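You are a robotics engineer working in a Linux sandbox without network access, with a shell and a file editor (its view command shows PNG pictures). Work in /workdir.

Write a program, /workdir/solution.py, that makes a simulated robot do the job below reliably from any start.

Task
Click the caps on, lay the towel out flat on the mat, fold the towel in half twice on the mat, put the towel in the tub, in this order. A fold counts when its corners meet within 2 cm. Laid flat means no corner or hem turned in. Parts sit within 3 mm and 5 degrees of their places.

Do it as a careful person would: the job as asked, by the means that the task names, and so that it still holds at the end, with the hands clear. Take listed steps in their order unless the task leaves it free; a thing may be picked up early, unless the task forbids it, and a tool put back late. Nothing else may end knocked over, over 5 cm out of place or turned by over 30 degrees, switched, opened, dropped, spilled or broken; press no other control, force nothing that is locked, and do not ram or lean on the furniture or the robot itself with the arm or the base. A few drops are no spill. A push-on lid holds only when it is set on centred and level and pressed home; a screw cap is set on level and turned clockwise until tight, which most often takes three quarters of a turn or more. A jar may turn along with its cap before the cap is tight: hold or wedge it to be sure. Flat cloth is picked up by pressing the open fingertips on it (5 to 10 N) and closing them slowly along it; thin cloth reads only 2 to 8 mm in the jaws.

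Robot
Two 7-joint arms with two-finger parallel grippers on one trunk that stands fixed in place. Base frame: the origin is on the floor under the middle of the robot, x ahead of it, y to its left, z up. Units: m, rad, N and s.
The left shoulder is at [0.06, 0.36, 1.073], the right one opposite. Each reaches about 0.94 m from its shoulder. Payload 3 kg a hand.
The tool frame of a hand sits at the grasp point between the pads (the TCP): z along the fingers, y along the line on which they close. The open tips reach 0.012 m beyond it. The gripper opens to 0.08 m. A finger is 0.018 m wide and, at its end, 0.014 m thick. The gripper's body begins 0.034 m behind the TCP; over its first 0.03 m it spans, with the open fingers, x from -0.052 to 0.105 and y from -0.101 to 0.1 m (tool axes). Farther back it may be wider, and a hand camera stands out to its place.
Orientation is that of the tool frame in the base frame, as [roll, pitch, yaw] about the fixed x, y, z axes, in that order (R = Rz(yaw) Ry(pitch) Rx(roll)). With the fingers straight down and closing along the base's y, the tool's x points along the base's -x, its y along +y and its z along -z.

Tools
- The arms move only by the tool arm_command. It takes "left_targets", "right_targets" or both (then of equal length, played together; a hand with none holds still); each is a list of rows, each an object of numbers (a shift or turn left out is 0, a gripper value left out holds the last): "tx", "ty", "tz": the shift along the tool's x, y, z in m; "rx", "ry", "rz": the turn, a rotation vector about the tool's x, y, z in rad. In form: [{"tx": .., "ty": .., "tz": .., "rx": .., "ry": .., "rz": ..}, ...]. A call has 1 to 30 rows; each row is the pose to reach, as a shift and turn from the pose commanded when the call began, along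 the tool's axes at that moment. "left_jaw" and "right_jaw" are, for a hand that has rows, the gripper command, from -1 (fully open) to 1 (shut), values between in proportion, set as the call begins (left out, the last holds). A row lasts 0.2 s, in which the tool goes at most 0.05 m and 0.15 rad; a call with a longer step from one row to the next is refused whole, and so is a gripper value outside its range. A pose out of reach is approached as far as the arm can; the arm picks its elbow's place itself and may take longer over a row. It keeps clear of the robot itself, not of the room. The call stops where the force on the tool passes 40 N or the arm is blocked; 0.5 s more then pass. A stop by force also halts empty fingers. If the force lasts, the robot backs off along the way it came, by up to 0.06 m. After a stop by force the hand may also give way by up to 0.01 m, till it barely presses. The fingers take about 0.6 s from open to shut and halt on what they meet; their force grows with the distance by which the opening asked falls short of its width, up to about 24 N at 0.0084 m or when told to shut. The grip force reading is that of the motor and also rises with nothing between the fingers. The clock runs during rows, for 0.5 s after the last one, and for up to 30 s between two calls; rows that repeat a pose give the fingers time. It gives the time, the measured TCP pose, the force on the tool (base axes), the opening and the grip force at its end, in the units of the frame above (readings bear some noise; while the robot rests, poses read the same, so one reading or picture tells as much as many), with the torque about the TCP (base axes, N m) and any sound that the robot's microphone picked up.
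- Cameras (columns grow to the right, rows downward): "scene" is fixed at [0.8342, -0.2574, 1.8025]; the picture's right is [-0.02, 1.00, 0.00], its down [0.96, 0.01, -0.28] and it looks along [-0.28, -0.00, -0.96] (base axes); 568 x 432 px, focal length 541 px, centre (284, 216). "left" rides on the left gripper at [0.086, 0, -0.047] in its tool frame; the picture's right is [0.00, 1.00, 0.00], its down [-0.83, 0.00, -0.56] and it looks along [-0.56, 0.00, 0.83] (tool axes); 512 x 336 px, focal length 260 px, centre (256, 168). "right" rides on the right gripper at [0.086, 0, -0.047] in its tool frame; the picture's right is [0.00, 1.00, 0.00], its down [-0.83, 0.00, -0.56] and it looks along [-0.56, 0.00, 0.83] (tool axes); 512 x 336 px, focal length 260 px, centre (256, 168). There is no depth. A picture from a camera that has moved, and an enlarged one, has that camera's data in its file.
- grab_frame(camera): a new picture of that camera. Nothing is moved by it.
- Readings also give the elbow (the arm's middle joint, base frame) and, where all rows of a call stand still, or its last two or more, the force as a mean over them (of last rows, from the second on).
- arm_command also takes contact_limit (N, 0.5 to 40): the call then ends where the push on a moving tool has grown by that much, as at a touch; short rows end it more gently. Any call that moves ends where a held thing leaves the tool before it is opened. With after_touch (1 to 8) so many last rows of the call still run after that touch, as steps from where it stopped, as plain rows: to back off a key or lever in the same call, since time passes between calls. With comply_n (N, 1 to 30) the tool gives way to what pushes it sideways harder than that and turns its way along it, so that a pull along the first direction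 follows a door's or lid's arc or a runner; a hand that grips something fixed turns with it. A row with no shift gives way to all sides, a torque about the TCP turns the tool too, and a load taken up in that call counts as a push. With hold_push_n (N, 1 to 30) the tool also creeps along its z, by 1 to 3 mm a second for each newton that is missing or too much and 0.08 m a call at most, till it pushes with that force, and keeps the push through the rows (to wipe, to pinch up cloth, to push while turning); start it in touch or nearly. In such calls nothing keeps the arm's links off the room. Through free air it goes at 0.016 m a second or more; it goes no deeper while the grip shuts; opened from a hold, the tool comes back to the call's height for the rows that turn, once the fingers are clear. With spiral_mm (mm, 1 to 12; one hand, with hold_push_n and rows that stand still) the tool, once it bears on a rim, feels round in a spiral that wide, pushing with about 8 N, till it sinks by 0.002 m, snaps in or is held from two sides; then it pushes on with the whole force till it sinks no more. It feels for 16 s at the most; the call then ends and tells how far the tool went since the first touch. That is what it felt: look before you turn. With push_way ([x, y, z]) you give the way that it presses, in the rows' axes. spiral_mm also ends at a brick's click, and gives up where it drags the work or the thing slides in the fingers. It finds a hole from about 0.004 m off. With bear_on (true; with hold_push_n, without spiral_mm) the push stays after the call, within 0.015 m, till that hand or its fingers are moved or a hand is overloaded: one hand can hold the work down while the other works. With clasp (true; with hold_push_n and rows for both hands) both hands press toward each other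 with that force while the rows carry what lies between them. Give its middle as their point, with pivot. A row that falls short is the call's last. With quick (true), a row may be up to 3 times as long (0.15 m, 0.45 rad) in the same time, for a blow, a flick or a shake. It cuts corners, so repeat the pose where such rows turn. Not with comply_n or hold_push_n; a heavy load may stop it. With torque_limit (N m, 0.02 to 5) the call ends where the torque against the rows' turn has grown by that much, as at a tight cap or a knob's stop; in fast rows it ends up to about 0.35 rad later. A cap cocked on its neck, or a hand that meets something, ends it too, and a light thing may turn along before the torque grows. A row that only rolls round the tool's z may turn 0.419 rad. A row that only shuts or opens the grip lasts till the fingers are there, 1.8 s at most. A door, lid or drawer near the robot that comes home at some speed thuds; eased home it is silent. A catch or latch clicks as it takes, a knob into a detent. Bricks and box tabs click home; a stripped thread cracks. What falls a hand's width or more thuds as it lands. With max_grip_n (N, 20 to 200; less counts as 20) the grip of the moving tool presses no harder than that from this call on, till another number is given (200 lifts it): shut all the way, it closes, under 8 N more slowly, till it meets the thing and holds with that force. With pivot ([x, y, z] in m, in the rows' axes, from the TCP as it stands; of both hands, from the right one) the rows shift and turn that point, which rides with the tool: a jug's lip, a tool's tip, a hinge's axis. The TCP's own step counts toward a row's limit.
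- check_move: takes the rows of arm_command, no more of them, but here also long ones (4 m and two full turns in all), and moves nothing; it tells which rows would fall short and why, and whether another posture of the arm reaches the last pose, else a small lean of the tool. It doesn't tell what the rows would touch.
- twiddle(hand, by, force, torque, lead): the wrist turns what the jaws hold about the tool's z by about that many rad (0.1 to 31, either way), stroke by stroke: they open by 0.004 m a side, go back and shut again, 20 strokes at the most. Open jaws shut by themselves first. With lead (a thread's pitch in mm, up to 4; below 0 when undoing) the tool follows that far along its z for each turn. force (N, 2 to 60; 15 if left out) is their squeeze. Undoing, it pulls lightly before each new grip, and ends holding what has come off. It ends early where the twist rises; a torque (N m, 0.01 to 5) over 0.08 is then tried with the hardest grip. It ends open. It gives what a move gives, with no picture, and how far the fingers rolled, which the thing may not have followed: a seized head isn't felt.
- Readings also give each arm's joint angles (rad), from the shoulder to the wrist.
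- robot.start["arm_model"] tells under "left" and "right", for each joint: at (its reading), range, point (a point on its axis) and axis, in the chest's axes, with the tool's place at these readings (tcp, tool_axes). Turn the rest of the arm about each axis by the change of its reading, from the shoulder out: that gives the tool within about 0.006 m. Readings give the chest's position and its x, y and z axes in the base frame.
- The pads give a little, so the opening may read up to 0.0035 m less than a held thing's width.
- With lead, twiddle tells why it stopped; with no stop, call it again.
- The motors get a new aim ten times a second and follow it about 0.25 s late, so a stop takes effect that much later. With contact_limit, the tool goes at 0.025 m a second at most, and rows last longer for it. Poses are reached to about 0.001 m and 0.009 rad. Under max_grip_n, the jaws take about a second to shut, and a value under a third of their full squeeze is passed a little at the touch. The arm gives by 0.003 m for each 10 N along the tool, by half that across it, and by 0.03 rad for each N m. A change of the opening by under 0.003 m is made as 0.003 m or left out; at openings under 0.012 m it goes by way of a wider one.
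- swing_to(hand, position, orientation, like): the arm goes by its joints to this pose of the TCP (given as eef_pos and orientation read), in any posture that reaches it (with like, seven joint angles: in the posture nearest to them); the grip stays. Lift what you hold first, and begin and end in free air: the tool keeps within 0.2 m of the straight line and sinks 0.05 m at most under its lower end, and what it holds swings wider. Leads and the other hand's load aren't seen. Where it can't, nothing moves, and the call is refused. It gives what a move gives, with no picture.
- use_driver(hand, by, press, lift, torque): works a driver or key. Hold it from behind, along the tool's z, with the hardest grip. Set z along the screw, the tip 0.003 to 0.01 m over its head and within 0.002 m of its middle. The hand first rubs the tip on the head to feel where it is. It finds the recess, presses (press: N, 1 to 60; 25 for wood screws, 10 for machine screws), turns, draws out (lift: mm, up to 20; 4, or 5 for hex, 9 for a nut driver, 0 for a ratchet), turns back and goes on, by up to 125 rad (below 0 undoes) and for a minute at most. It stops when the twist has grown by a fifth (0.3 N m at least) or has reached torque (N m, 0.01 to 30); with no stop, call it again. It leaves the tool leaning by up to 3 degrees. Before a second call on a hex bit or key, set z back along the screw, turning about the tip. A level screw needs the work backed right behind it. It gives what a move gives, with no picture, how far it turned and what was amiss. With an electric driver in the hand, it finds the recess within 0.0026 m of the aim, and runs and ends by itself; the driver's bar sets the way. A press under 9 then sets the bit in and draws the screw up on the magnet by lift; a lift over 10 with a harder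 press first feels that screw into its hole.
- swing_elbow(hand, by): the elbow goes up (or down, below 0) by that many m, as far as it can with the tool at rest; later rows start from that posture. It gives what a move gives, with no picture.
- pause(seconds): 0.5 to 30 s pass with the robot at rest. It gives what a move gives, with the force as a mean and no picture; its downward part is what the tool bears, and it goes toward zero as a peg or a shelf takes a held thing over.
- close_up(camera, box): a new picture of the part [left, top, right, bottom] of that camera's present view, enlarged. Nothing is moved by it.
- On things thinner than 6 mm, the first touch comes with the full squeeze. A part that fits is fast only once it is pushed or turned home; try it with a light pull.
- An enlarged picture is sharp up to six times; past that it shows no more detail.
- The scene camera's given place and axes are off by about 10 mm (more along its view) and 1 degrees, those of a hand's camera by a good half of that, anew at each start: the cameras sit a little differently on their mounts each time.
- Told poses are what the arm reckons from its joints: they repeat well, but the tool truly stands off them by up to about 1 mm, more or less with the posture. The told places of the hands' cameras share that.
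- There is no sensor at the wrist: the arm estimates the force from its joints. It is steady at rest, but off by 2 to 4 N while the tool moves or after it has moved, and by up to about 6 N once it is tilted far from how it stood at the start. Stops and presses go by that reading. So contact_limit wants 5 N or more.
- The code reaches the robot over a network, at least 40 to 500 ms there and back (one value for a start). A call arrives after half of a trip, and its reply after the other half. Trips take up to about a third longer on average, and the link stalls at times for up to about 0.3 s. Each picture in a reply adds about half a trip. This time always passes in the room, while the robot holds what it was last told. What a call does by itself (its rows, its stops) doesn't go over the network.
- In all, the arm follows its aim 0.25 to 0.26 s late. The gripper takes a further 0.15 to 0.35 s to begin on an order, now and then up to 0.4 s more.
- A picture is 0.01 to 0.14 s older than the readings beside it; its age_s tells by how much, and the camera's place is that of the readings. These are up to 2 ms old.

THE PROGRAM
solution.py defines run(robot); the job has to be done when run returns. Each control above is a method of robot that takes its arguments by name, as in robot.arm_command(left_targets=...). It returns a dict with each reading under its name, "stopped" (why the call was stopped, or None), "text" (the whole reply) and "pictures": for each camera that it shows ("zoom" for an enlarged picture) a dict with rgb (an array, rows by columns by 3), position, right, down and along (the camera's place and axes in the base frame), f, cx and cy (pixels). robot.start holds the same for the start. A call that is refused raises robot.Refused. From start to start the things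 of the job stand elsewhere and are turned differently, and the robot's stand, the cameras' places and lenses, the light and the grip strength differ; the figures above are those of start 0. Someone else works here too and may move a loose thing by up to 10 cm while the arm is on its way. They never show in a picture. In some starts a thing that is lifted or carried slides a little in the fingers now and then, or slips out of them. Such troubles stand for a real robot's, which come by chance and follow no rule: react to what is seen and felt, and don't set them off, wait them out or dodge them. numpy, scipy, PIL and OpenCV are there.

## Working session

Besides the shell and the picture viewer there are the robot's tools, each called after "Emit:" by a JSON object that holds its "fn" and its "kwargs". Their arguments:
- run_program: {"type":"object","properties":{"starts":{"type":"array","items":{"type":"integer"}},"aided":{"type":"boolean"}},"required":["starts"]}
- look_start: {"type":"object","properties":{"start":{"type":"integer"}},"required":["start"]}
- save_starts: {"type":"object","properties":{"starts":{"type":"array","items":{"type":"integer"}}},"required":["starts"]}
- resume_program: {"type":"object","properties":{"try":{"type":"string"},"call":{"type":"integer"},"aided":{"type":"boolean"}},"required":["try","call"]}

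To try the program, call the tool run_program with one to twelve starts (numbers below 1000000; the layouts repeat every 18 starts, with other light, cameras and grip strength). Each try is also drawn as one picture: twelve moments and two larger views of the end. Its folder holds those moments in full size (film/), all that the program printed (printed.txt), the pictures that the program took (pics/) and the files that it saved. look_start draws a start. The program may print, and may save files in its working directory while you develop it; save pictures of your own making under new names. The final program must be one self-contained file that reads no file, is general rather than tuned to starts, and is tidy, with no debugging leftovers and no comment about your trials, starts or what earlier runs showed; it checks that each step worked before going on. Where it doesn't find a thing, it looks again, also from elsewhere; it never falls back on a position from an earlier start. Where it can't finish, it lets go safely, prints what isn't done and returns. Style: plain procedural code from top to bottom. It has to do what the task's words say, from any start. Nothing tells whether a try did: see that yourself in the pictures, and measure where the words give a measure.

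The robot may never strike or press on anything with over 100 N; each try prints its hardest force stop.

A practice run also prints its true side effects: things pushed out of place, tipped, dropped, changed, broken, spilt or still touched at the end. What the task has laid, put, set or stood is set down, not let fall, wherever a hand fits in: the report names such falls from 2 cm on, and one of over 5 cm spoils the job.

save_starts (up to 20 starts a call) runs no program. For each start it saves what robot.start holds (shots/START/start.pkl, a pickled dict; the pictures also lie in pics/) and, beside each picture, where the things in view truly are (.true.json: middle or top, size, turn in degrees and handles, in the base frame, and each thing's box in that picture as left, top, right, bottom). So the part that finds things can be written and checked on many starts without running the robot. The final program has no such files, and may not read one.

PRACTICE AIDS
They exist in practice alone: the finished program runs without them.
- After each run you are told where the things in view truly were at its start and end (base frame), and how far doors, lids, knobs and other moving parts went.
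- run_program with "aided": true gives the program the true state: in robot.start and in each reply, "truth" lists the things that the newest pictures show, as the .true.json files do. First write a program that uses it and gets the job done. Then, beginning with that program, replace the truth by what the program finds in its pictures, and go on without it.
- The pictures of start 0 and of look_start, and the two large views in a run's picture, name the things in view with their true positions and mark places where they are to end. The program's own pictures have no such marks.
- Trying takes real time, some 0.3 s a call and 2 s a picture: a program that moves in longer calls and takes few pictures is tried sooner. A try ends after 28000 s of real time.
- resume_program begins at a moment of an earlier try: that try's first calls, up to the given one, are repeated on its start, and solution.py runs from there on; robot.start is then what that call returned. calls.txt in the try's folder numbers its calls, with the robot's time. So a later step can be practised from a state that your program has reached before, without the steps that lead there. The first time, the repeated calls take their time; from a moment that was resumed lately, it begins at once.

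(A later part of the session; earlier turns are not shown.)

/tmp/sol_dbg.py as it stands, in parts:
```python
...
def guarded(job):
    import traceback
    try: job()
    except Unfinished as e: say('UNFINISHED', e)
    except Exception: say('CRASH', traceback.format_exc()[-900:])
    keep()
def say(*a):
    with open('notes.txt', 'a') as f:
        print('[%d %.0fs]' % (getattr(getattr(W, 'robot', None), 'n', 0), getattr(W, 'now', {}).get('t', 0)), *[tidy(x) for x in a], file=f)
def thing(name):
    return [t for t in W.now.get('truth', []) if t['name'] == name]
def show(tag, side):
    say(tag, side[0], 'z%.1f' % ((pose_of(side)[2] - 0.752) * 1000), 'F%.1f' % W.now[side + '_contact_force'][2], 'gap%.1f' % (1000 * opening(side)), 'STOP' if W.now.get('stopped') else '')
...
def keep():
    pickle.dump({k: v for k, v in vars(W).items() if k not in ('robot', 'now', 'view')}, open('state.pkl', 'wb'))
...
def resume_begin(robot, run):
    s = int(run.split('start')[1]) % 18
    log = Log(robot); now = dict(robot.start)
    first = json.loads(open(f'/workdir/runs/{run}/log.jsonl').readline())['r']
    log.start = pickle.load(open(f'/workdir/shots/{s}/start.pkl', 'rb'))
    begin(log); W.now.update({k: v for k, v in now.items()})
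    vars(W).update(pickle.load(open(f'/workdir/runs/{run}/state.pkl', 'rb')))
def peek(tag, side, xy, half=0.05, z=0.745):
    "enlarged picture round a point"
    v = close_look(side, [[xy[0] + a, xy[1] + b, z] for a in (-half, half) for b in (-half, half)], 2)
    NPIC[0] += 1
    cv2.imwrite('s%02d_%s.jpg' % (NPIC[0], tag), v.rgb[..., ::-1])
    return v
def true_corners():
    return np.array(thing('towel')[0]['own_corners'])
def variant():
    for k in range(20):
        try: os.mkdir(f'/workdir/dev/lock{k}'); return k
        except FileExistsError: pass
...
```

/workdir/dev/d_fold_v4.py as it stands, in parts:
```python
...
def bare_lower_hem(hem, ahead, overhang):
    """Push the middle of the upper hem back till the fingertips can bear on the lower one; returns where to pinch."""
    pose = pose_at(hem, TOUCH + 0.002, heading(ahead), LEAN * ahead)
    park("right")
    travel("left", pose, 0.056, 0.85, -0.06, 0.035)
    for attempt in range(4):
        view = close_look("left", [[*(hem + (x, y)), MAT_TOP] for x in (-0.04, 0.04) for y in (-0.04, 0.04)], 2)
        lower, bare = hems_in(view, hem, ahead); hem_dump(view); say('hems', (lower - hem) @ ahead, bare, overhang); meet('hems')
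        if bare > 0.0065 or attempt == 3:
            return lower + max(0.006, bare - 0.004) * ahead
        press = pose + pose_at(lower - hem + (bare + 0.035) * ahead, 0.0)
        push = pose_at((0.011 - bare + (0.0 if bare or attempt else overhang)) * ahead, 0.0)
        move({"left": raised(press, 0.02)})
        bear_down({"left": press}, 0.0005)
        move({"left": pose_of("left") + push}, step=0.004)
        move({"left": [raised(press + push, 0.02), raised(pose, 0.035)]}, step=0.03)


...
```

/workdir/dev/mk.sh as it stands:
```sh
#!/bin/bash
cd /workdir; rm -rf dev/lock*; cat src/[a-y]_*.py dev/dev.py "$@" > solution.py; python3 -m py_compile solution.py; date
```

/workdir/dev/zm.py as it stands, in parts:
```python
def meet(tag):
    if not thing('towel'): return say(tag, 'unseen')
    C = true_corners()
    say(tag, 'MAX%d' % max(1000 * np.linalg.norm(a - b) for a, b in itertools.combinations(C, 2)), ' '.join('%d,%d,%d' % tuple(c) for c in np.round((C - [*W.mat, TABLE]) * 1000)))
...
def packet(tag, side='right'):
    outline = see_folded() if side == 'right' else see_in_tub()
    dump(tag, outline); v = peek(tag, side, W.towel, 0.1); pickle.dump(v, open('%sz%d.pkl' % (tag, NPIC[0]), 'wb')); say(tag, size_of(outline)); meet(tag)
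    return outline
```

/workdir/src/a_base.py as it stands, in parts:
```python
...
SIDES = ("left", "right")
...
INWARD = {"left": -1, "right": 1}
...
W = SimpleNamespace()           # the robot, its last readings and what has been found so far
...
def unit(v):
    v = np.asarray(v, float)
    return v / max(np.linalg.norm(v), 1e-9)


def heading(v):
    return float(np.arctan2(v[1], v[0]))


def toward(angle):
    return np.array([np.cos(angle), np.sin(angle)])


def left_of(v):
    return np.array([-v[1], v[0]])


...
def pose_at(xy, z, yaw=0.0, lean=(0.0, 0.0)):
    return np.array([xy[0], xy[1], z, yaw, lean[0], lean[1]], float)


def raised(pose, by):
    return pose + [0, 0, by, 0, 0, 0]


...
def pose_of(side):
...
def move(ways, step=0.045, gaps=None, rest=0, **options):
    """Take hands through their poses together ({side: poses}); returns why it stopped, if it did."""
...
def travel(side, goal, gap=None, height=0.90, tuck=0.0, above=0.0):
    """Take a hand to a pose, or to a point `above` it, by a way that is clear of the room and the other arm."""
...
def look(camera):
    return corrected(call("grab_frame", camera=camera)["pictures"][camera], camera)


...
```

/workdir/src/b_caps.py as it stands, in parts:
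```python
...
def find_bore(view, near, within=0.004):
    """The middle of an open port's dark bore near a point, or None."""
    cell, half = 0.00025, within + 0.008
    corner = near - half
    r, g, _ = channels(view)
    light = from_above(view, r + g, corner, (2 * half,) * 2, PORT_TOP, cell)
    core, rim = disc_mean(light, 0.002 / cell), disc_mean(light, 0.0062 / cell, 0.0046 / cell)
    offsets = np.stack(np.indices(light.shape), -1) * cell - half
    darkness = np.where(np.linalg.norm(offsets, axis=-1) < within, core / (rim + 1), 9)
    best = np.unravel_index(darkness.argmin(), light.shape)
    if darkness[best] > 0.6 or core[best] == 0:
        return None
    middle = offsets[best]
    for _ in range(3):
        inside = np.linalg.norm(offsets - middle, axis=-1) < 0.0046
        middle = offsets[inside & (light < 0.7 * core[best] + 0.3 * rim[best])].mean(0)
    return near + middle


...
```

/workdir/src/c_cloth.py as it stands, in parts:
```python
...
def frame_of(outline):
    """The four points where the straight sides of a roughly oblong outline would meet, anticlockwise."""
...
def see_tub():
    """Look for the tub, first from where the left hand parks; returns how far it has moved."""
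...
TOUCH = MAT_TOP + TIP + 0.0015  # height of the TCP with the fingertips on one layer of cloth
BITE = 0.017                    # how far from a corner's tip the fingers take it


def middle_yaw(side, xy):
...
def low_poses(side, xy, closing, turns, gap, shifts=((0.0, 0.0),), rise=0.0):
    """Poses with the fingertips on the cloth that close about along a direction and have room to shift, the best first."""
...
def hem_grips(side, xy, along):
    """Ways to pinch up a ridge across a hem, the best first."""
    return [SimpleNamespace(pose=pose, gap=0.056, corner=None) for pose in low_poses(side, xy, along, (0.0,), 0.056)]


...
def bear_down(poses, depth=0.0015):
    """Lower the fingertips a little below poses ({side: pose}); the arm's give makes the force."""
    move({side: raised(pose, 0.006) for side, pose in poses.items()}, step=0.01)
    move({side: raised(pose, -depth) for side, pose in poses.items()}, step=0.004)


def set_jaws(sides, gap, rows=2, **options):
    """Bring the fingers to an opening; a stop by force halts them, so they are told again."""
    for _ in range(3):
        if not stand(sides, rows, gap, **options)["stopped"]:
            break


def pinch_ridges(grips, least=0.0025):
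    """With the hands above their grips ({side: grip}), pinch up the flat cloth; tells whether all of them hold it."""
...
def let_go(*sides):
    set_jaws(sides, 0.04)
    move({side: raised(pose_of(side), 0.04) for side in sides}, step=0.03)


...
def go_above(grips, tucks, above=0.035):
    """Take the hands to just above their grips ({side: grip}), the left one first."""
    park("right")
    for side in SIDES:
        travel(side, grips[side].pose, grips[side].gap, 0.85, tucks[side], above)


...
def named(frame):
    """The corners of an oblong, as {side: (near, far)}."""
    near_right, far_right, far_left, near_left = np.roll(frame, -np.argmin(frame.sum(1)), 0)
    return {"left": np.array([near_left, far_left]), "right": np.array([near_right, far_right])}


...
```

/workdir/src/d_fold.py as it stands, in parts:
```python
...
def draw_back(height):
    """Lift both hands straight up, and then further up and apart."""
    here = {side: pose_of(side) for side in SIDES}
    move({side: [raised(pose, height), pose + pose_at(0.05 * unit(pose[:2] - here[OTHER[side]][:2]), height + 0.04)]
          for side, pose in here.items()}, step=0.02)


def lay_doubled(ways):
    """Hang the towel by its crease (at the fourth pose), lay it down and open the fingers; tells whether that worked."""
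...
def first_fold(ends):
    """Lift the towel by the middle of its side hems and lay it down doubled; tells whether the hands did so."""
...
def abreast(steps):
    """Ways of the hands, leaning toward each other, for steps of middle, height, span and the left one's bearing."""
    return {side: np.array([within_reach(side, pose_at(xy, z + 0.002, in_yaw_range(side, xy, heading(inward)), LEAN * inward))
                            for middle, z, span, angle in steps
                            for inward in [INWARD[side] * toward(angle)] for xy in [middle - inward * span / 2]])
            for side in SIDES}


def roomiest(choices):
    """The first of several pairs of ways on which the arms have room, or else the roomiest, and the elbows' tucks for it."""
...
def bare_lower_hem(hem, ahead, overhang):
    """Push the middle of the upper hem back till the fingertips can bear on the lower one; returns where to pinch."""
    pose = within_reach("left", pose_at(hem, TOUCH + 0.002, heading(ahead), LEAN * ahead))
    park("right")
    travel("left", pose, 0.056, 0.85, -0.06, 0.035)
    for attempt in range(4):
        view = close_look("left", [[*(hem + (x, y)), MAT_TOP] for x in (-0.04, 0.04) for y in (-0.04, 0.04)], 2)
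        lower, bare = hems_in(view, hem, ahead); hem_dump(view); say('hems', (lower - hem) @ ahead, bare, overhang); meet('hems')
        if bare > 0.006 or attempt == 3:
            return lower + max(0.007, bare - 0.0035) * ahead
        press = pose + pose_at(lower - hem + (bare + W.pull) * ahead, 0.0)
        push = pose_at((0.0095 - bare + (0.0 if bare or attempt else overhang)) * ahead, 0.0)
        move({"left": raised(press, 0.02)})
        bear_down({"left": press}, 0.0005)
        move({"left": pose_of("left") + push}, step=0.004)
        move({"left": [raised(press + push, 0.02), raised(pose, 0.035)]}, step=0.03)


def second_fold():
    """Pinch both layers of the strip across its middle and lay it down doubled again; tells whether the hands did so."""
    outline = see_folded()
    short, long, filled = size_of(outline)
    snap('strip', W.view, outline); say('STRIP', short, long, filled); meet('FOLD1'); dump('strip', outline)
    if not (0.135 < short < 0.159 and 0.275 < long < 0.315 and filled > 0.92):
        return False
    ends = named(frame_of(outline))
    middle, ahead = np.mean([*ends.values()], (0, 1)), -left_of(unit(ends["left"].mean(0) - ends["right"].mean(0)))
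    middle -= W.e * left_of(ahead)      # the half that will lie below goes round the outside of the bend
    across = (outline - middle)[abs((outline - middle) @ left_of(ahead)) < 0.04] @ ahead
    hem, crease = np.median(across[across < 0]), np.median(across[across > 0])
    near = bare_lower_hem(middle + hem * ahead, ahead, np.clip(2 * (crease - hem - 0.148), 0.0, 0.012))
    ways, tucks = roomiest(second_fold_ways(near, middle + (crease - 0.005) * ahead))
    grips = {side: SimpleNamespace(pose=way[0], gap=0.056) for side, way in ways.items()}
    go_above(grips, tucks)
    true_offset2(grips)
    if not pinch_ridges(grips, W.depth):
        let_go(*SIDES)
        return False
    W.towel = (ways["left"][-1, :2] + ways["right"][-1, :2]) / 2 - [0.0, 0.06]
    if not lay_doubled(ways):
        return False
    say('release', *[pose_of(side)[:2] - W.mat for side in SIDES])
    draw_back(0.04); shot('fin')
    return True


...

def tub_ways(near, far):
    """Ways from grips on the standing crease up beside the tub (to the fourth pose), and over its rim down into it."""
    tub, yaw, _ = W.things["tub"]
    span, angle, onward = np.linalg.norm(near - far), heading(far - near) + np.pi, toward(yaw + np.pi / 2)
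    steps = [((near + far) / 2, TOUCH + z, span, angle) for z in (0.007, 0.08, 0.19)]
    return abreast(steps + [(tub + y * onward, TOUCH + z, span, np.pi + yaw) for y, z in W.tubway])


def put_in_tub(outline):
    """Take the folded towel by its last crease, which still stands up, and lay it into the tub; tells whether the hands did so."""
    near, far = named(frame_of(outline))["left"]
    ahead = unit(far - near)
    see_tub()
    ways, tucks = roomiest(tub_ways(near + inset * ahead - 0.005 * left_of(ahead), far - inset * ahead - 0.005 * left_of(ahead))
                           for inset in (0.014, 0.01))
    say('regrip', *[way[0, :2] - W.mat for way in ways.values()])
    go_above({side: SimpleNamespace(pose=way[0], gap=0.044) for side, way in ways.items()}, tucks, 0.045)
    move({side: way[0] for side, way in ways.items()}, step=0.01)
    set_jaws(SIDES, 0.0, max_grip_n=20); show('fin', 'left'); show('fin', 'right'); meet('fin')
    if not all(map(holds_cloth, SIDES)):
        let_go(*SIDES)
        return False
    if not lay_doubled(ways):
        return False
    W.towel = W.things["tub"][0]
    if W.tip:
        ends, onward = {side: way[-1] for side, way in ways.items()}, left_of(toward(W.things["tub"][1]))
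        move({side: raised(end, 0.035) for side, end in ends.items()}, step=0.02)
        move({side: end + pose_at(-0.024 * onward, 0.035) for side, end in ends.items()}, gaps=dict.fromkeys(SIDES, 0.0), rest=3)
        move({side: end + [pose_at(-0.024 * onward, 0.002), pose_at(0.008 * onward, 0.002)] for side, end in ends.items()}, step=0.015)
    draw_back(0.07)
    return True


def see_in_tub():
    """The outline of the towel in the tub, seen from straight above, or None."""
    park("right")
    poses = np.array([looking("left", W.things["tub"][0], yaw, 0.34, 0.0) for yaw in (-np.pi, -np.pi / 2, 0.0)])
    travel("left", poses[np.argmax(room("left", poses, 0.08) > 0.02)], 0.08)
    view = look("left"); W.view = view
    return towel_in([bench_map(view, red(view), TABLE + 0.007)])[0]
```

View /workdir/pics/m.png

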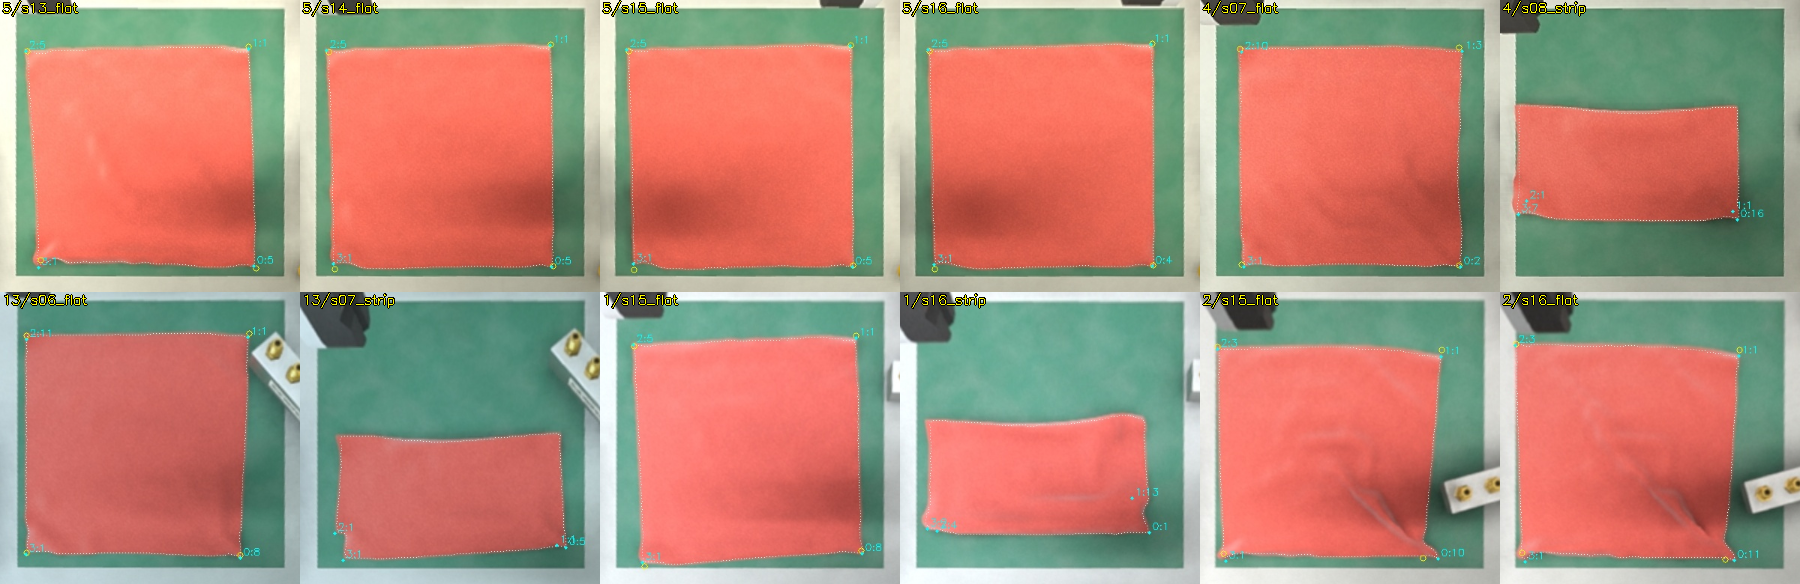

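```bash
cd /workdir && for r in 059 060 061 062 063 064 065 066 067; do d=$(ls -d runs/${r}_* | head -1); echo $d $(stat -c %y $d/calls.txt | cut -c12-19) first-file $(ls -tr $d | head -1) $(stat -c %y $d/$(ls -tr $d | head -1) | cut -c12-19) $(head -1 $d/calls.txt | cut -c1-80) $(tail -1 $d/calls.txt | cut -c1-40); done; head -3 runs/065_start12/notes.txt; sed -n '100,114p' runs/067_start0/calls.txt | cut -c1-100; sed -n '172,180p' runs/067_start0/calls.txt | cut -c1-100; grep -n "gather_crease" -A22 dev/d_fold_v3.py | head -40
```

```text
runs/059_start10 00:00:00 first-file film.png 00:00:00 1 3.5 s swing_to 205 386.7 s close_up
runs/060_start10 00:00:00 first-file film.png 00:00:00 1 3.5 s swing_to 184 347.8 s close_up
runs/061_start4 00:00:00 first-file film.png 00:00:00 1 3.3 s swing_to 109 205.8 s grab_frame
runs/062_start0 00:00:00 first-file film.png 00:00:00 1 3.4 s swing_to 220 436.6 s grab_frame
runs/063_start13 00:00:00 first-file film.png 00:00:00 1 3.8 s swing_to 70 116.8 s grab_frame
runs/064_start1 00:00:00 first-file film.png 00:00:00 1 3.9 s swing_to 223 388.3 s grab_frame
runs/065_start12 00:00:00 first-file film.png 00:00:00 1 3.5 s swing_to 213 406.4 s arm_command
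runs/066_start0 00:00:00 first-file film.png 00:00:00 1 3.4 s swing_to 313 567.7 s arm_command
runs/067_start0 00:00:00 first-file film.png 00:00:00 1 3.4 s swing_to 287 531.0 s arm_command
[7 274s] POSTURE [0.07 0.   0.   2.07 0.02 1.36 0.06] [ 0.19  0.01 -0.12  2.07  0.02  1.37  0.07]
[9 279s] STRIP 0.1523 0.3006 0.9335
[9 279s] FOLD1 MAX296 -139,-133,4 -123,-123,2 -147,159,2 -140,163,2
100 183.2 s swing_to
101 184.1 s arm_command
102 184.3 s grab_frame
103 186.9 s swing_to
104 190.4 s swing_to
105 191.8 s arm_command
106 194.6 s swing_to
107 196.0 s arm_command
108 196.2 s grab_frame
109 196.5 s grab_frame
110 198.3 s arm_command
111 199.4 s arm_command
112 200.7 s arm_command
113 203.6 s arm_command
114 207.4 s arm_command
172 304.6 s arm_command
173 304.7 s grab_frame
174 306.4 s swing_to
175 307.3 s arm_command
176 307.5 s grab_frame
177 307.9 s close_up
178 308.1 s grab_frame
179 311.0 s swing_to
180 315.5 s swing_to
154:def gather_crease(ways, tucks, outward):
155-    """Set one finger of each hand on the folded towel and turn its crease up against it with the other."""
156-    S, tilt, z, mode = W.scoop
157-    poses = {side: way[0] + pose_at(S / 2 * outward, z, 0.0, -tilt * outward) for side, way in ways.items()}
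158-    go_above({side: SimpleNamespace(pose=pose, gap=S) for side, pose in poses.items()}, tucks)
159-    bear_down(poses, 0.0); show('down', 'left'); show('down', 'right'); peek('down', 'left', poses['left'][:2], 0.05)
160-    if mode == 0:
161-        move({side: pose - pose_at(S / 2 * outward, 0.0) for side, pose in poses.items()}, step=0.004, gaps=dict.fromkeys(SIDES, 0.0), max_grip_n=20)
162-    for part in np.arange(1, mode + 1) / max(mode, 1):
163-        move({side: pose - pose_at(part * S / 2 * outward, 0.0) for side, pose in poses.items()}, step=0.004,
164-             gaps=dict.fromkeys(SIDES, (1 - part) * S), max_grip_n=200 if part < 1 else 20)
165-    set_jaws(SIDES, 0.0, max_grip_n=20); show('scooped', 'left'); show('scooped', 'right'); peek('scooped', 'left', poses['left'][:2], 0.05); meet('scooped')
166-    return all(map(holds_cloth, SIDES))
167-
168-
169-def put_in_tub(outline):
170-    """Take the folded towel by both ends of its last crease and lay it into the tub; tells whether the hands did so."""
171-    near, far = named(frame_of(outline))["left"]
172-    outward = left_of(unit(far - near))
173-    grip = (near + far) / 2 - (W.scoop[0] - 0.006) * outward, np.linalg.norm(far - near) - 0.022, heading(outward) + np.pi / 2
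174-    see_tub()
175-    ways, tucks = roomiest(tub_ways(*grip))
176:    if not gather_crease(ways, tucks, outward):
177-        let_go(*SIDES)
178-        return False
179-    if not carry({side: way[1:6] for side, way in ways.items()}, step=0.025, rest=2):
180-        return False
181-    peek('over', 'left', W.things['tub'][0], 0.2); meet('over')
182-    if not carry({side: way[6:] for side, way in ways.items()}, step=0.015):
183-        return False
184-    set_jaws(SIDES, 0.03, max_grip_n=200)
185-    move({side: raised(pose_of(side), 0.09) for side in SIDES}, step=0.02)
186-    W.towel = W.things["tub"][0]
187-    return True
```

```bash
cd /workdir && python3 - <<'E'
import re
p='src/b_caps.py'; s=open(p).read()
s=s.replace("""        inside = np.linalg.norm(offsets - middle, axis=-1) < 0.0046
        middle = offsets[inside & (light < 0.7 * core[best] + 0.3 * rim[best])].mean(0)
""","""        bore = (np.linalg.norm(offsets - middle, axis=-1) < 0.0046) & (light < 0.7 * core[best] + 0.3 * rim[best])
        if not bore.any():
            return None
        middle = offsets[bore].mean(0)
""")
open(p,'w').write(s)
E
cat > dev/x10.py <<'E'
CASES = [(0.061, 0.005, -0.005), (0.051, 0.005, -0.005), (0.056, 0.005, -0.005), (0.061, -0.005, 0.005), (0.051, -0.005, 0.005)]
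def job():
    gap, dl, dr = CASES[variant()]
    look('right'); C = true_corners()[:, :2]; grips = {}
    for side, d in zip(SIDES, (dl, dr)):
        E = C[np.argsort(C[:, 1] * INWARD[side])[:2]]; E = E[np.argsort(E[:, 0])]; along = unit(E[1] - E[0])
        pose = raised(pose_of(side), -0.12)
        pose[:2] += (d - (pose[:2] - E.mean(0)) @ along) * along
        grips[side] = SimpleNamespace(pose=pose, gap=gap)
    say('case', gap, dl, dr, [g.pose for g in grips.values()])
    pinch_ridges(grips)
    move({side: raised(g.pose, 0.165) for side, g in grips.items()}, step=0.025, rest=2)
    if not thing('towel'): look('right')
    meet('hung')
def run(robot):
    resume_begin(robot, '067_start0')
    guarded(job)
E
bash dev/mk.sh dev/zm.py dev/x10.py
```

```text
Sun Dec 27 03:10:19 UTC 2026
```

Emit:
{"fn": "resume_program", "kwargs": {"try": "067_start0", "call": 109, "aided": true}}

```text
start 0: the program ran to its end; ended at 207 s after 6 calls; force stops 0; side effects: shop towel is still touched; picture: runs/068_start0/film.png
truly, at the start (base frame, m): glue manifold middle [0.608, -0.524, 0.763], turned 174.0 degrees; yellow port cap middle [0.719, -0.497, 0.749], turned -79.0 degrees; yellow port cap middle [0.585, -0.6, 0.749], turned -129.0 degrees; yellow port cap middle [0.468, -0.465, 0.749], turned 120.0 degrees; yellow port cap middle [0.453, -0.558, 0.749], turned -37.0 degrees; towel middle [0.77, 0.027, 0.756], its own corners [[0.745, 0.028, 0.741], [0.714, -0.04, 0.756], [0.729, 0.003, 0.777], [0.832, 0.138, 0.741]], 28% lying open; mat top [0.64, -0.255, 0.741], turned -90.0 degrees; tub middle [0.54, 0.07, 0.765], turned -90.0 degrees; burnt screen middle [0.89, -0.095, 0.765], turned -90.0 degrees; new screen middle [0.875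, -0.155, 0.765], turned -90.0 degrees; screen retainer middle [0.92, -0.035, 0.745], turned -90.0 degrees
truly, at the end (base frame, m): glue manifold middle [0.608, -0.524, 0.763], turned 174.0 degrees; yellow port cap middle [0.719, -0.497, 0.749], turned -79.0 degrees; yellow port cap middle [0.585, -0.6, 0.749], turned -129.0 degrees; yellow port cap middle [0.468, -0.465, 0.749], turned 120.0 degrees; yellow port cap middle [0.453, -0.558, 0.749], turned -37.0 degrees; towel middle [0.62, -0.279, 0.841], its own corners [[0.608, -0.428, 0.784], [0.61, -0.427, 0.774], [0.613, -0.131, 0.771], [0.612, -0.136, 0.77]], 11% lying open; mat top [0.64, -0.255, 0.741], turned -90.0 degrees; tub top [0.54, 0.07, 0.744], turned -90.0 degrees; tub middle [0.54, 0.07, 0.765], turned -90.0 degrees; scrap tray middle [0.82, -0.525, 0.755], turned -90.0 degrees; new screen middle [0.875, -0.155, 0.765], turned -90.0 degrees; filter bell middle [0.885, -0.395, 0.777], turned -90.0 degrees; burnt screen middle [0.89, -0.095, 0.765], turned -90.0 degrees; glue filter base middle [0.895, -0.27, 0.803], turned -90.0 degrees; black thumb nut middle [0.915, -0.46, 0.749], turned -90.0 degrees; screen retainer middle [0.92, -0.035, 0.745], turned -90.0 degrees
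```

```bash
cd /workdir; cat runs/068*/notes.txt
```

```text
[1 196s] case 0.061 0.005 -0.005 ([ 0.618 -0.15   0.754 -1.576  0.004  0.004],[ 0.618 -0.4    0.754  1.568 -0.006 -0.098])
[5 204s] ridge 2.5 l z2.8 F4.0 gap2.4 
[5 204s] ridge 2.5 r z3.5 F8.0 gap9.5 
[6 207s] hung MAX297 -31,-174,44 -29,-173,34 -23,123,31 -24,118,29
```

Emit:
{"fn": "resume_program", "kwargs": {"try": "067_start0", "call": 109, "aided": true}}

```text
start 0: the program ran to its end; ended at 207 s after 6 calls; force stops 0; side effects: shop towel is still touched; picture: runs/069_start0/film.png
truly, at the start (base frame, m): glue manifold middle [0.608, -0.524, 0.763], turned 174.0 degrees; yellow port cap middle [0.719, -0.497, 0.749], turned -79.0 degrees; yellow port cap middle [0.585, -0.6, 0.749], turned -129.0 degrees; yellow port cap middle [0.468, -0.465, 0.749], turned 120.0 degrees; yellow port cap middle [0.453, -0.558, 0.749], turned -37.0 degrees; towel middle [0.77, 0.027, 0.756], its own corners [[0.745, 0.028, 0.741], [0.714, -0.04, 0.756], [0.729, 0.003, 0.777], [0.832, 0.138, 0.741]], 28% lying open; mat top [0.64, -0.255, 0.741], turned -90.0 degrees; tub middle [0.54, 0.07, 0.765], turned -90.0 degrees; burnt screen middle [0.89, -0.095, 0.765], turned -90.0 degrees; new screen middle [0.875, -0.155, 0.765], turned -90.0 degrees; screen retainer middle [0.92, -0.035, 0.745], turned -90.0 degrees
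truly, at the end (base frame, m): glue manifold middle [0.608, -0.524, 0.763], turned 174.0 degrees; yellow port cap middle [0.719, -0.497, 0.749], turned -79.0 degrees; yellow port cap middle [0.585, -0.6, 0.749], turned -129.0 degrees; yellow port cap middle [0.468, -0.465, 0.749], turned 120.0 degrees; yellow port cap middle [0.453, -0.558, 0.749], turned -37.0 degrees; towel middle [0.616, -0.276, 0.837], its own corners [[0.621, -0.422, 0.772], [0.623, -0.424, 0.77], [0.618, -0.128, 0.771], [0.616, -0.13, 0.77]], 9% lying open; mat top [0.64, -0.255, 0.741], turned -90.0 degrees; tub top [0.54, 0.07, 0.744], turned -90.0 degrees; tub middle [0.54, 0.07, 0.765], turned -90.0 degrees; scrap tray middle [0.82, -0.525, 0.755], turned -90.0 degrees; new screen middle [0.875, -0.155, 0.765], turned -90.0 degrees; filter bell middle [0.885, -0.395, 0.777], turned -90.0 degrees; burnt screen middle [0.89, -0.095, 0.765], turned -90.0 degrees; glue filter base middle [0.895, -0.27, 0.803], turned -90.0 degrees; black thumb nut middle [0.915, -0.46, 0.749], turned -90.0 degrees; screen retainer middle [0.92, -0.035, 0.745], turned -90.0 degrees
```

Emit:
{"fn": "resume_program", "kwargs": {"try": "067_start0", "call": 109, "aided": true}}

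```text
start 0: the program ran to its end; ended at 207 s after 6 calls; force stops 0; side effects: shop towel is still touched; picture: runs/070_start0/film.png
truly, at the start (base frame, m): glue manifold middle [0.608, -0.524, 0.763], turned 174.0 degrees; yellow port cap middle [0.719, -0.497, 0.749], turned -79.0 degrees; yellow port cap middle [0.585, -0.6, 0.749], turned -129.0 degrees; yellow port cap middle [0.468, -0.465, 0.749], turned 120.0 degrees; yellow port cap middle [0.453, -0.558, 0.749], turned -37.0 degrees; towel middle [0.77, 0.027, 0.756], its own corners [[0.745, 0.028, 0.741], [0.714, -0.04, 0.756], [0.729, 0.003, 0.777], [0.832, 0.138, 0.741]], 28% lying open; mat top [0.64, -0.255, 0.741], turned -90.0 degrees; tub middle [0.54, 0.07, 0.765], turned -90.0 degrees; burnt screen middle [0.89, -0.095, 0.765], turned -90.0 degrees; new screen middle [0.875, -0.155, 0.765], turned -90.0 degrees; screen retainer middle [0.92, -0.035, 0.745], turned -90.0 degrees
truly, at the end (base frame, m): glue manifold middle [0.608, -0.524, 0.763], turned 174.0 degrees; yellow port cap middle [0.719, -0.497, 0.749], turned -79.0 degrees; yellow port cap middle [0.585, -0.6, 0.749], turned -129.0 degrees; yellow port cap middle [0.468, -0.465, 0.749], turned 120.0 degrees; yellow port cap middle [0.453, -0.558, 0.749], turned -37.0 degrees; towel middle [0.616, -0.277, 0.841], its own corners [[0.615, -0.424, 0.783], [0.621, -0.423, 0.768], [0.619, -0.127, 0.772], [0.618, -0.134, 0.771]], 9% lying open; mat top [0.64, -0.255, 0.741], turned -90.0 degrees; tub top [0.54, 0.07, 0.744], turned -90.0 degrees; tub middle [0.54, 0.07, 0.765], turned -90.0 degrees; scrap tray middle [0.82, -0.525, 0.755], turned -90.0 degrees; filter bell middle [0.885,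 -0.395, 0.777], turned -90.0 degrees; new screen middle [0.875, -0.155, 0.765], turned -90.0 degrees; burnt screen middle [0.89, -0.095, 0.765], turned -90.0 degrees; glue filter base middle [0.895, -0.27, 0.803], turned -90.0 degrees; black thumb nut middle [0.915, -0.46, 0.749], turned -90.0 degrees; screen retainer middle [0.92, -0.035, 0.745], turned -90.0 degrees
```

Emit:
{"fn": "resume_program", "kwargs": {"try": "067_start0", "call": 109, "aided": true}}

```text
start 0: the program ran to its end; ended at 207 s after 6 calls; force stops 0; side effects: shop towel is still touched; picture: runs/071_start0/film.png
truly, at the start (base frame, m): glue manifold middle [0.608, -0.524, 0.763], turned 174.0 degrees; yellow port cap middle [0.719, -0.497, 0.749], turned -79.0 degrees; yellow port cap middle [0.585, -0.6, 0.749], turned -129.0 degrees; yellow port cap middle [0.468, -0.465, 0.749], turned 120.0 degrees; yellow port cap middle [0.453, -0.558, 0.749], turned -37.0 degrees; towel middle [0.77, 0.027, 0.756], its own corners [[0.745, 0.028, 0.741], [0.714, -0.04, 0.756], [0.729, 0.003, 0.777], [0.832, 0.138, 0.741]], 28% lying open; mat top [0.64, -0.255, 0.741], turned -90.0 degrees; tub middle [0.54, 0.07, 0.765], turned -90.0 degrees; burnt screen middle [0.89, -0.095, 0.765], turned -90.0 degrees; new screen middle [0.875, -0.155, 0.765], turned -90.0 degrees; screen retainer middle [0.92, -0.035, 0.745], turned -90.0 degrees
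truly, at the end (base frame, m): glue manifold middle [0.608, -0.524, 0.763], turned 174.0 degrees; yellow port cap middle [0.719, -0.497, 0.749], turned -79.0 degrees; yellow port cap middle [0.585, -0.6, 0.749], turned -129.0 degrees; yellow port cap middle [0.468, -0.465, 0.749], turned 120.0 degrees; yellow port cap middle [0.453, -0.558, 0.749], turned -37.0 degrees; towel middle [0.618, -0.276, 0.845], its own corners [[0.634, -0.413, 0.77], [0.635, -0.429, 0.785], [0.612, -0.136, 0.771], [0.601, -0.126, 0.786]], 11% lying open; mat top [0.64, -0.255, 0.741], turned -90.0 degrees; tub top [0.54, 0.07, 0.744], turned -90.0 degrees; scrap tray middle [0.82, -0.525, 0.755], turned -90.0 degrees; tub middle [0.54, 0.07, 0.765], turned -90.0 degrees; filter bell middle [0.885, -0.395, 0.777], turned -90.0 degrees; new screen middle [0.875, -0.155, 0.765], turned -90.0 degrees; burnt screen middle [0.89, -0.095, 0.765], turned -90.0 degrees; glue filter base middle [0.895, -0.27, 0.803], turned -90.0 degrees; black thumb nut middle [0.915, -0.46, 0.749], turned -90.0 degrees; screen retainer middle [0.92, -0.035, 0.745], turned -90.0 degrees
```

Emit:
{"fn": "resume_program", "kwargs": {"try": "067_start0", "call": 109, "aided": true}}

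```text
start 0: the program ran to its end; ended at 207 s after 6 calls; force stops 0; side effects: shop towel is still touched; picture: runs/072_start0/film.png
truly, at the start (base frame, m): glue manifold middle [0.608, -0.524, 0.763], turned 174.0 degrees; yellow port cap middle [0.719, -0.497, 0.749], turned -79.0 degrees; yellow port cap middle [0.585, -0.6, 0.749], turned -129.0 degrees; yellow port cap middle [0.468, -0.465, 0.749], turned 120.0 degrees; yellow port cap middle [0.453, -0.558, 0.749], turned -37.0 degrees; towel middle [0.77, 0.027, 0.756], its own corners [[0.745, 0.028, 0.741], [0.714, -0.04, 0.756], [0.729, 0.003, 0.777], [0.832, 0.138, 0.741]], 28% lying open; mat top [0.64, -0.255, 0.741], turned -90.0 degrees; tub middle [0.54, 0.07, 0.765], turned -90.0 degrees; burnt screen middle [0.89, -0.095, 0.765], turned -90.0 degrees; new screen middle [0.875, -0.155, 0.765], turned -90.0 degrees; screen retainer middle [0.92, -0.035, 0.745], turned -90.0 degrees
truly, at the end (base frame, m): glue manifold middle [0.608, -0.524, 0.763], turned 174.0 degrees; yellow port cap middle [0.719, -0.497, 0.749], turned -79.0 degrees; yellow port cap middle [0.585, -0.6, 0.749], turned -129.0 degrees; yellow port cap middle [0.468, -0.465, 0.749], turned 120.0 degrees; yellow port cap middle [0.453, -0.558, 0.749], turned -37.0 degrees; towel middle [0.616, -0.275, 0.841], its own corners [[0.628, -0.413, 0.769], [0.634, -0.424, 0.769], [0.601, -0.131, 0.772], [0.599, -0.125, 0.785]], 9% lying open; mat top [0.64, -0.255, 0.741], turned -90.0 degrees; tub top [0.54, 0.07, 0.744], turned -90.0 degrees; tub middle [0.54, 0.07, 0.765], turned -90.0 degrees; scrap tray middle [0.82, -0.525, 0.755], turned -90.0 degrees; filter bell middle [0.885,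 -0.395, 0.777], turned -90.0 degrees; new screen middle [0.875, -0.155, 0.765], turned -90.0 degrees; burnt screen middle [0.89, -0.095, 0.765], turned -90.0 degrees; glue filter base middle [0.895, -0.27, 0.803], turned -90.0 degrees; black thumb nut middle [0.915, -0.46, 0.749], turned -90.0 degrees; screen retainer middle [0.92, -0.035, 0.745], turned -90.0 degrees
```

```bash
cd /workdir; cat runs/069*/notes.txt runs/07*/notes.txt | cut -c1-70
```

```text
[1 196s] case 0.051 0.005 -0.005 ([ 0.618 -0.15   0.755 -1.577  0.004 
[5 204s] ridge 2.5 l z3.0 F4.7 gap2.4 
[5 204s] ridge 2.5 r z3.2 F6.0 gap2.4 
[6 206s] hung MAX296 -21,-168,32 -18,-170,29 -20,126,31 -22,124,30
[1 196s] case 0.056 0.005 -0.005 ([ 0.618 -0.15   0.755 -1.577  0.004 
[5 204s] ridge 2.5 l z3.1 F2.2 gap2.4 
[5 204s] ridge 2.5 r z3.2 F8.3 gap11.2 
[6 206s] hung MAX298 -23,-171,43 -16,-169,28 -14,127,32 -16,120,31
[1 196s] case 0.061 -0.005 0.005 ([ 0.608 -0.15   0.755 -1.577  0.004 
[5 204s] ridge 2.5 l z3.0 F2.3 gap11.9 
[5 204s] ridge 2.5 r z3.6 F7.8 gap12.2 
[6 206s] hung MAX305 -4,-158,31 -3,-175,45 -33,118,32 -43,128,46
[1 196s] case 0.051 -0.005 0.005 ([ 0.608 -0.15   0.755 -1.577  0.004 
[5 204s] ridge 2.5 l z3.1 F4.3 gap12.2 
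[5 204s] ridge 2.5 r z3.2 F9.1 gap2.4 
[6 206s] hung MAX301 -7,-158,30 0,-169,30 -40,123,32 -41,129,45
```

```bash
cd /workdir && sed -i '1s/.*/CASES = [(0.047, -0.005, 0.005), (0.047, 0.007, -0.005), (0.051, 0.007, 0.0065)]/' dev/x10.py && bash dev/mk.sh dev/zm.py dev/x10.py
```

```text
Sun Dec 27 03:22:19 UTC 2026
```

Emit:
{"fn": "resume_program", "kwargs": {"try": "067_start0", "call": 109, "aided": true}}

```text
start 0: the program ran to its end; ended at 207 s after 6 calls; force stops 0; side effects: shop towel is still touched; picture: runs/073_start0/film.png
truly, at the start (base frame, m): glue manifold middle [0.608, -0.524, 0.763], turned 174.0 degrees; yellow port cap middle [0.719, -0.497, 0.749], turned -79.0 degrees; yellow port cap middle [0.585, -0.6, 0.749], turned -129.0 degrees; yellow port cap middle [0.468, -0.465, 0.749], turned 120.0 degrees; yellow port cap middle [0.453, -0.558, 0.749], turned -37.0 degrees; towel middle [0.77, 0.027, 0.756], its own corners [[0.745, 0.028, 0.741], [0.714, -0.04, 0.756], [0.729, 0.003, 0.777], [0.832, 0.138, 0.741]], 28% lying open; mat top [0.64, -0.255, 0.741], turned -90.0 degrees; tub middle [0.54, 0.07, 0.765], turned -90.0 degrees; burnt screen middle [0.89, -0.095, 0.765], turned -90.0 degrees; new screen middle [0.875, -0.155, 0.765], turned -90.0 degrees; screen retainer middle [0.92, -0.035, 0.745], turned -90.0 degrees
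truly, at the end (base frame, m): glue manifold middle [0.608, -0.524, 0.763], turned 174.0 degrees; yellow port cap middle [0.719, -0.497, 0.749], turned -79.0 degrees; yellow port cap middle [0.585, -0.6, 0.749], turned -129.0 degrees; yellow port cap middle [0.468, -0.465, 0.749], turned 120.0 degrees; yellow port cap middle [0.453, -0.558, 0.749], turned -37.0 degrees; towel middle [0.619, -0.276, 0.837], its own corners [[0.629, -0.42, 0.769], [0.633, -0.423, 0.769], [0.61, -0.129, 0.771], [0.609, -0.131, 0.77]], 9% lying open; mat top [0.64, -0.255, 0.741], turned -90.0 degrees; tub top [0.54, 0.07, 0.744], turned -90.0 degrees; tub middle [0.54, 0.07, 0.765], turned -90.0 degrees; scrap tray middle [0.82, -0.525, 0.755], turned -90.0 degrees; filter bell middle [0.885, -0.395, 0.777], turned -90.0 degrees; new screen middle [0.875, -0.155, 0.765], turned -90.0 degrees; burnt screen middle [0.89, -0.095, 0.765], turned -90.0 degrees; glue filter base middle [0.895, -0.27, 0.803], turned -90.0 degrees; black thumb nut middle [0.915, -0.46, 0.749], turned -90.0 degrees; screen retainer middle [0.92, -0.035, 0.745], turned -90.0 degrees
```

Emit:
{"fn": "resume_program", "kwargs": {"try": "067_start0", "call": 109, "aided": true}}

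```text
start 0: the program ran to its end; ended at 207 s after 6 calls; force stops 0; side effects: shop towel is still touched; picture: runs/074_start0/film.png
truly, at the start (base frame, m): glue manifold middle [0.608, -0.524, 0.763], turned 174.0 degrees; yellow port cap middle [0.719, -0.497, 0.749], turned -79.0 degrees; yellow port cap middle [0.585, -0.6, 0.749], turned -129.0 degrees; yellow port cap middle [0.468, -0.465, 0.749], turned 120.0 degrees; yellow port cap middle [0.453, -0.558, 0.749], turned -37.0 degrees; towel middle [0.77, 0.027, 0.756], its own corners [[0.745, 0.028, 0.741], [0.714, -0.04, 0.756], [0.729, 0.003, 0.777], [0.832, 0.138, 0.741]], 28% lying open; mat top [0.64, -0.255, 0.741], turned -90.0 degrees; tub middle [0.54, 0.07, 0.765], turned -90.0 degrees; burnt screen middle [0.89, -0.095, 0.765], turned -90.0 degrees; new screen middle [0.875, -0.155, 0.765], turned -90.0 degrees; screen retainer middle [0.92, -0.035, 0.745], turned -90.0 degrees
truly, at the end (base frame, m): glue manifold middle [0.608, -0.524, 0.763], turned 174.0 degrees; yellow port cap middle [0.719, -0.497, 0.749], turned -79.0 degrees; yellow port cap middle [0.585, -0.6, 0.749], turned -129.0 degrees; yellow port cap middle [0.468, -0.465, 0.749], turned 120.0 degrees; yellow port cap middle [0.453, -0.558, 0.749], turned -37.0 degrees; towel middle [0.618, -0.276, 0.838], its own corners [[0.624, -0.422, 0.773], [0.627, -0.424, 0.77], [0.626, -0.128, 0.771], [0.624, -0.13, 0.77]], 9% lying open; mat top [0.64, -0.255, 0.741], turned -90.0 degrees; tub top [0.54, 0.07, 0.744], turned -90.0 degrees; tub middle [0.54, 0.07, 0.765], turned -90.0 degrees; scrap tray middle [0.82, -0.525, 0.755], turned -90.0 degrees; new screen middle [0.875, -0.155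, 0.765], turned -90.0 degrees; filter bell middle [0.885, -0.395, 0.777], turned -90.0 degrees; burnt screen middle [0.89, -0.095, 0.765], turned -90.0 degrees; glue filter base middle [0.895, -0.27, 0.803], turned -90.0 degrees; black thumb nut middle [0.915, -0.46, 0.749], turned -90.0 degrees; screen retainer middle [0.92, -0.035, 0.745], turned -90.0 degrees
```

Emit:
{"fn": "resume_program", "kwargs": {"try": "067_start0", "call": 109, "aided": true}}

```text
start 0: the program ran to its end; ended at 207 s after 6 calls; force stops 0; side effects: shop towel is still touched; picture: runs/075_start0/film.png
truly, at the start (base frame, m): glue manifold middle [0.608, -0.524, 0.763], turned 174.0 degrees; yellow port cap middle [0.719, -0.497, 0.749], turned -79.0 degrees; yellow port cap middle [0.585, -0.6, 0.749], turned -129.0 degrees; yellow port cap middle [0.468, -0.465, 0.749], turned 120.0 degrees; yellow port cap middle [0.453, -0.558, 0.749], turned -37.0 degrees; towel middle [0.77, 0.027, 0.756], its own corners [[0.745, 0.028, 0.741], [0.714, -0.04, 0.756], [0.729, 0.003, 0.777], [0.832, 0.138, 0.741]], 28% lying open; mat top [0.64, -0.255, 0.741], turned -90.0 degrees; tub middle [0.54, 0.07, 0.765], turned -90.0 degrees; burnt screen middle [0.89, -0.095, 0.765], turned -90.0 degrees; new screen middle [0.875, -0.155, 0.765], turned -90.0 degrees; screen retainer middle [0.92, -0.035, 0.745], turned -90.0 degrees
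truly, at the end (base frame, m): glue manifold middle [0.608, -0.524, 0.763], turned 174.0 degrees; yellow port cap middle [0.719, -0.497, 0.749], turned -79.0 degrees; yellow port cap middle [0.585, -0.6, 0.749], turned -129.0 degrees; yellow port cap middle [0.468, -0.465, 0.749], turned 120.0 degrees; yellow port cap middle [0.453, -0.558, 0.749], turned -37.0 degrees; towel middle [0.627, -0.275, 0.838], its own corners [[0.636, -0.415, 0.758], [0.634, -0.427, 0.783], [0.628, -0.132, 0.771], [0.627, -0.125, 0.771]], 9% lying open; mat top [0.64, -0.255, 0.741], turned -90.0 degrees; tub top [0.54, 0.07, 0.744], turned -90.0 degrees; scrap tray middle [0.82, -0.525, 0.755], turned -90.0 degrees; tub middle [0.54, 0.07, 0.765], turned -90.0 degrees; filter bell middle [0.885, -0.395, 0.777], turned -90.0 degrees; new screen middle [0.875, -0.155, 0.765], turned -90.0 degrees; burnt screen middle [0.89, -0.095, 0.765], turned -90.0 degrees; glue filter base middle [0.895, -0.27, 0.803], turned -90.0 degrees; black thumb nut middle [0.915, -0.46, 0.749], turned -90.0 degrees; screen retainer middle [0.92, -0.035, 0.745], turned -90.0 degrees
```

```bash
cd /workdir; cat runs/07[345]*/notes.txt | cut -c1-70
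```

```text
[1 196s] case 0.047 -0.005 0.005 ([ 0.608 -0.15   0.755 -1.577  0.004 
[5 204s] ridge 2.5 l z3.3 F4.2 gap2.4 
[5 204s] ridge 2.5 r z3.3 F7.0 gap2.4 
[6 207s] hung MAX295 -10,-166,30 -4,-169,29 -29,125,31 -30,124,30
[1 196s] case 0.047 0.007 -0.005 ([ 0.62  -0.15   0.755 -1.577  0.004 
[5 204s] ridge 2.5 l z3.0 F4.0 gap2.4 
[5 204s] ridge 2.5 r z3.3 F3.8 gap2.4 
[6 207s] hung MAX296 -15,-168,33 -12,-170,30 -12,126,31 -13,124,30
[1 196s] case 0.051 0.007 0.0065 ([ 0.62  -0.15   0.755 -1.577  0.004 
[5 204s] ridge 2.5 l z3.0 F4.7 gap2.4 
[5 204s] ridge 2.5 r z4.5 F7.9 gap5.8 
[6 206s] hung MAX301 -6,-160,17 -8,-173,43 -19,121,31 -16,128,31
```

```bash
cd /workdir && cp src/d_fold.py dev/d_fold_v6.py && cp src/c_cloth.py dev/c_cloth_v10.py && python3 - <<'E'
p='src/c_cloth.py'; s=open(p).read()
s=s.replace("""BITE = 0.017                    # how far from a corner's tip the fingers take it
""","""BITE = 0.017                    # how far from a corner's tip the fingers take it
RIDGE = 0.047                   # the opening with which they pinch up an even ridge
""")
s=s.replace("""[SimpleNamespace(pose=pose, gap=0.056, corner=None) for pose in low_poses(side, xy, along, (0.0,), 0.056)]""","""[SimpleNamespace(pose=pose, gap=RIDGE, corner=None) for pose in low_poses(side, xy, along, (0.0,), RIDGE)]""")
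open(p,'w').write(s)
p='src/d_fold.py'; s=open(p).read()
s=s.replace('travel("left", pose, 0.056, 0.85','travel("left", pose, RIDGE, 0.85').replace("SimpleNamespace(pose=way[0], gap=0.056)","SimpleNamespace(pose=way[0], gap=RIDGE)")
s=s.replace("    middle -= W.e * left_of(ahead)      # the half that will lie below goes round the outside of the bend\n","")
s=s.replace("if bare > 0.006 or attempt == 3:","if bare > 0.007 or attempt == 3:").replace("(0.0095 - bare + ","(0.011 - bare + ")
a=s.index("def tub_ways"); b=s.index("def see_in_tub")
s=s[:a]+'''def tub_ways(near, far):
    """Ways from grips on the last crease up beside the tub (to the fourth pose), and over its rim down into it."""
    tub, yaw, _ = W.things["tub"]
    span, angle, onward = np.linalg.norm(near - far), heading(far - near) + np.pi, toward(yaw + np.pi / 2)
    steps = [((near + far) / 2, TOUCH + z, span, angle) for z in (0.0, 0.08, 0.19)]
    return abreast(steps + [(tub + y * onward, TOUCH + z, span, np.pi + yaw) for y, z in W.tubway])


def gather_crease(poses, tucks, outward):
    """Set one finger of each hand on the folded towel and draw its crease up against it with the other."""
    def at(gap):
        return {side: pose + pose_at(gap / 2 * outward, W.rise, 0.0, -W.tilt * outward) for side, pose in poses.items()}

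    go_above({side: SimpleNamespace(pose=pose, gap=W.gaps[0]) for side, pose in at(W.gaps[0]).items()}, tucks)
    bear_down(at(W.gaps[0]), 0.0); show('down', 'left'); show('down', 'right'); meet('down')
    if W.peeks: peek('down', 'left', poses['left'][:2], 0.04)
    for gap in W.gaps[1:]:
        move(at(gap), gaps=dict.fromkeys(SIDES, gap), rest=1)
    set_jaws(SIDES, 0.0, max_grip_n=20); show('scooped', 'left'); show('scooped', 'right'); meet('scooped')
    if W.peeks: peek('scooped', 'left', poses['left'][:2], 0.04)
    return all(map(holds_cloth, SIDES))


def put_in_tub(outline):
    """Take the folded towel by both ends of its last crease and lay it into the tub; tells whether the hands did so."""
    near, far = named(frame_of(outline))["left"]
    ahead = unit(far - near)
    outward = left_of(ahead)
    see_tub()
    ways, tucks = roomiest(tub_ways(near + inset * ahead - W.deep * outward, far - inset * ahead - W.deep * outward)
                           for inset in (0.012, 0.008))
    say('regrip', *[way[0, :2] - W.mat for way in ways.values()]); W.ways = ways
    if not gather_crease({side: way[0] for side, way in ways.items()}, tucks, outward):
        let_go(*SIDES)
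        return False
    if not lay_doubled(ways):
        return False
    W.towel = W.things["tub"][0]
    draw_back(0.07)
    return True


'''+s[b:]
open(p,'w').write(s)
E
cat > dev/x11.py <<'E'
RIM = ((-0.135, 0.19), (-0.13, 0.15), (-0.07, 0.105), (-0.02, 0.055), (0.02, 0.025), (0.055, 0.014))
DIRECT = ((-0.07, 0.2), (-0.07, 0.135), (-0.025, 0.10), (0.015, 0.055), (0.04, 0.02), (0.055, 0.014))
def job():
    W.pull = 0.035; W.depth = 0.002; W.tubway = RIM; W.rise = 0.001; W.tilt = 0.1; W.gaps = (0.034, 0.024, 0.014); W.deep = 0.024; W.peeks = True
    look('right'); C = true_corners()[:, :2]
    ends = named(C[np.argsort([heading(c - C.mean(0)) for c in C])])
    if first_fold(ends) and second_fold():
        outline = packet('FOLD2'); keep()
        if put_in_tub(outline): packet('TUB', 'left')
def run(robot):
    resume_begin(robot, '067_start0')
    guarded(job)
E
bash dev/mk.sh dev/zm.py dev/x11.py
```

```text
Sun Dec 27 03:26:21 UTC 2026
```

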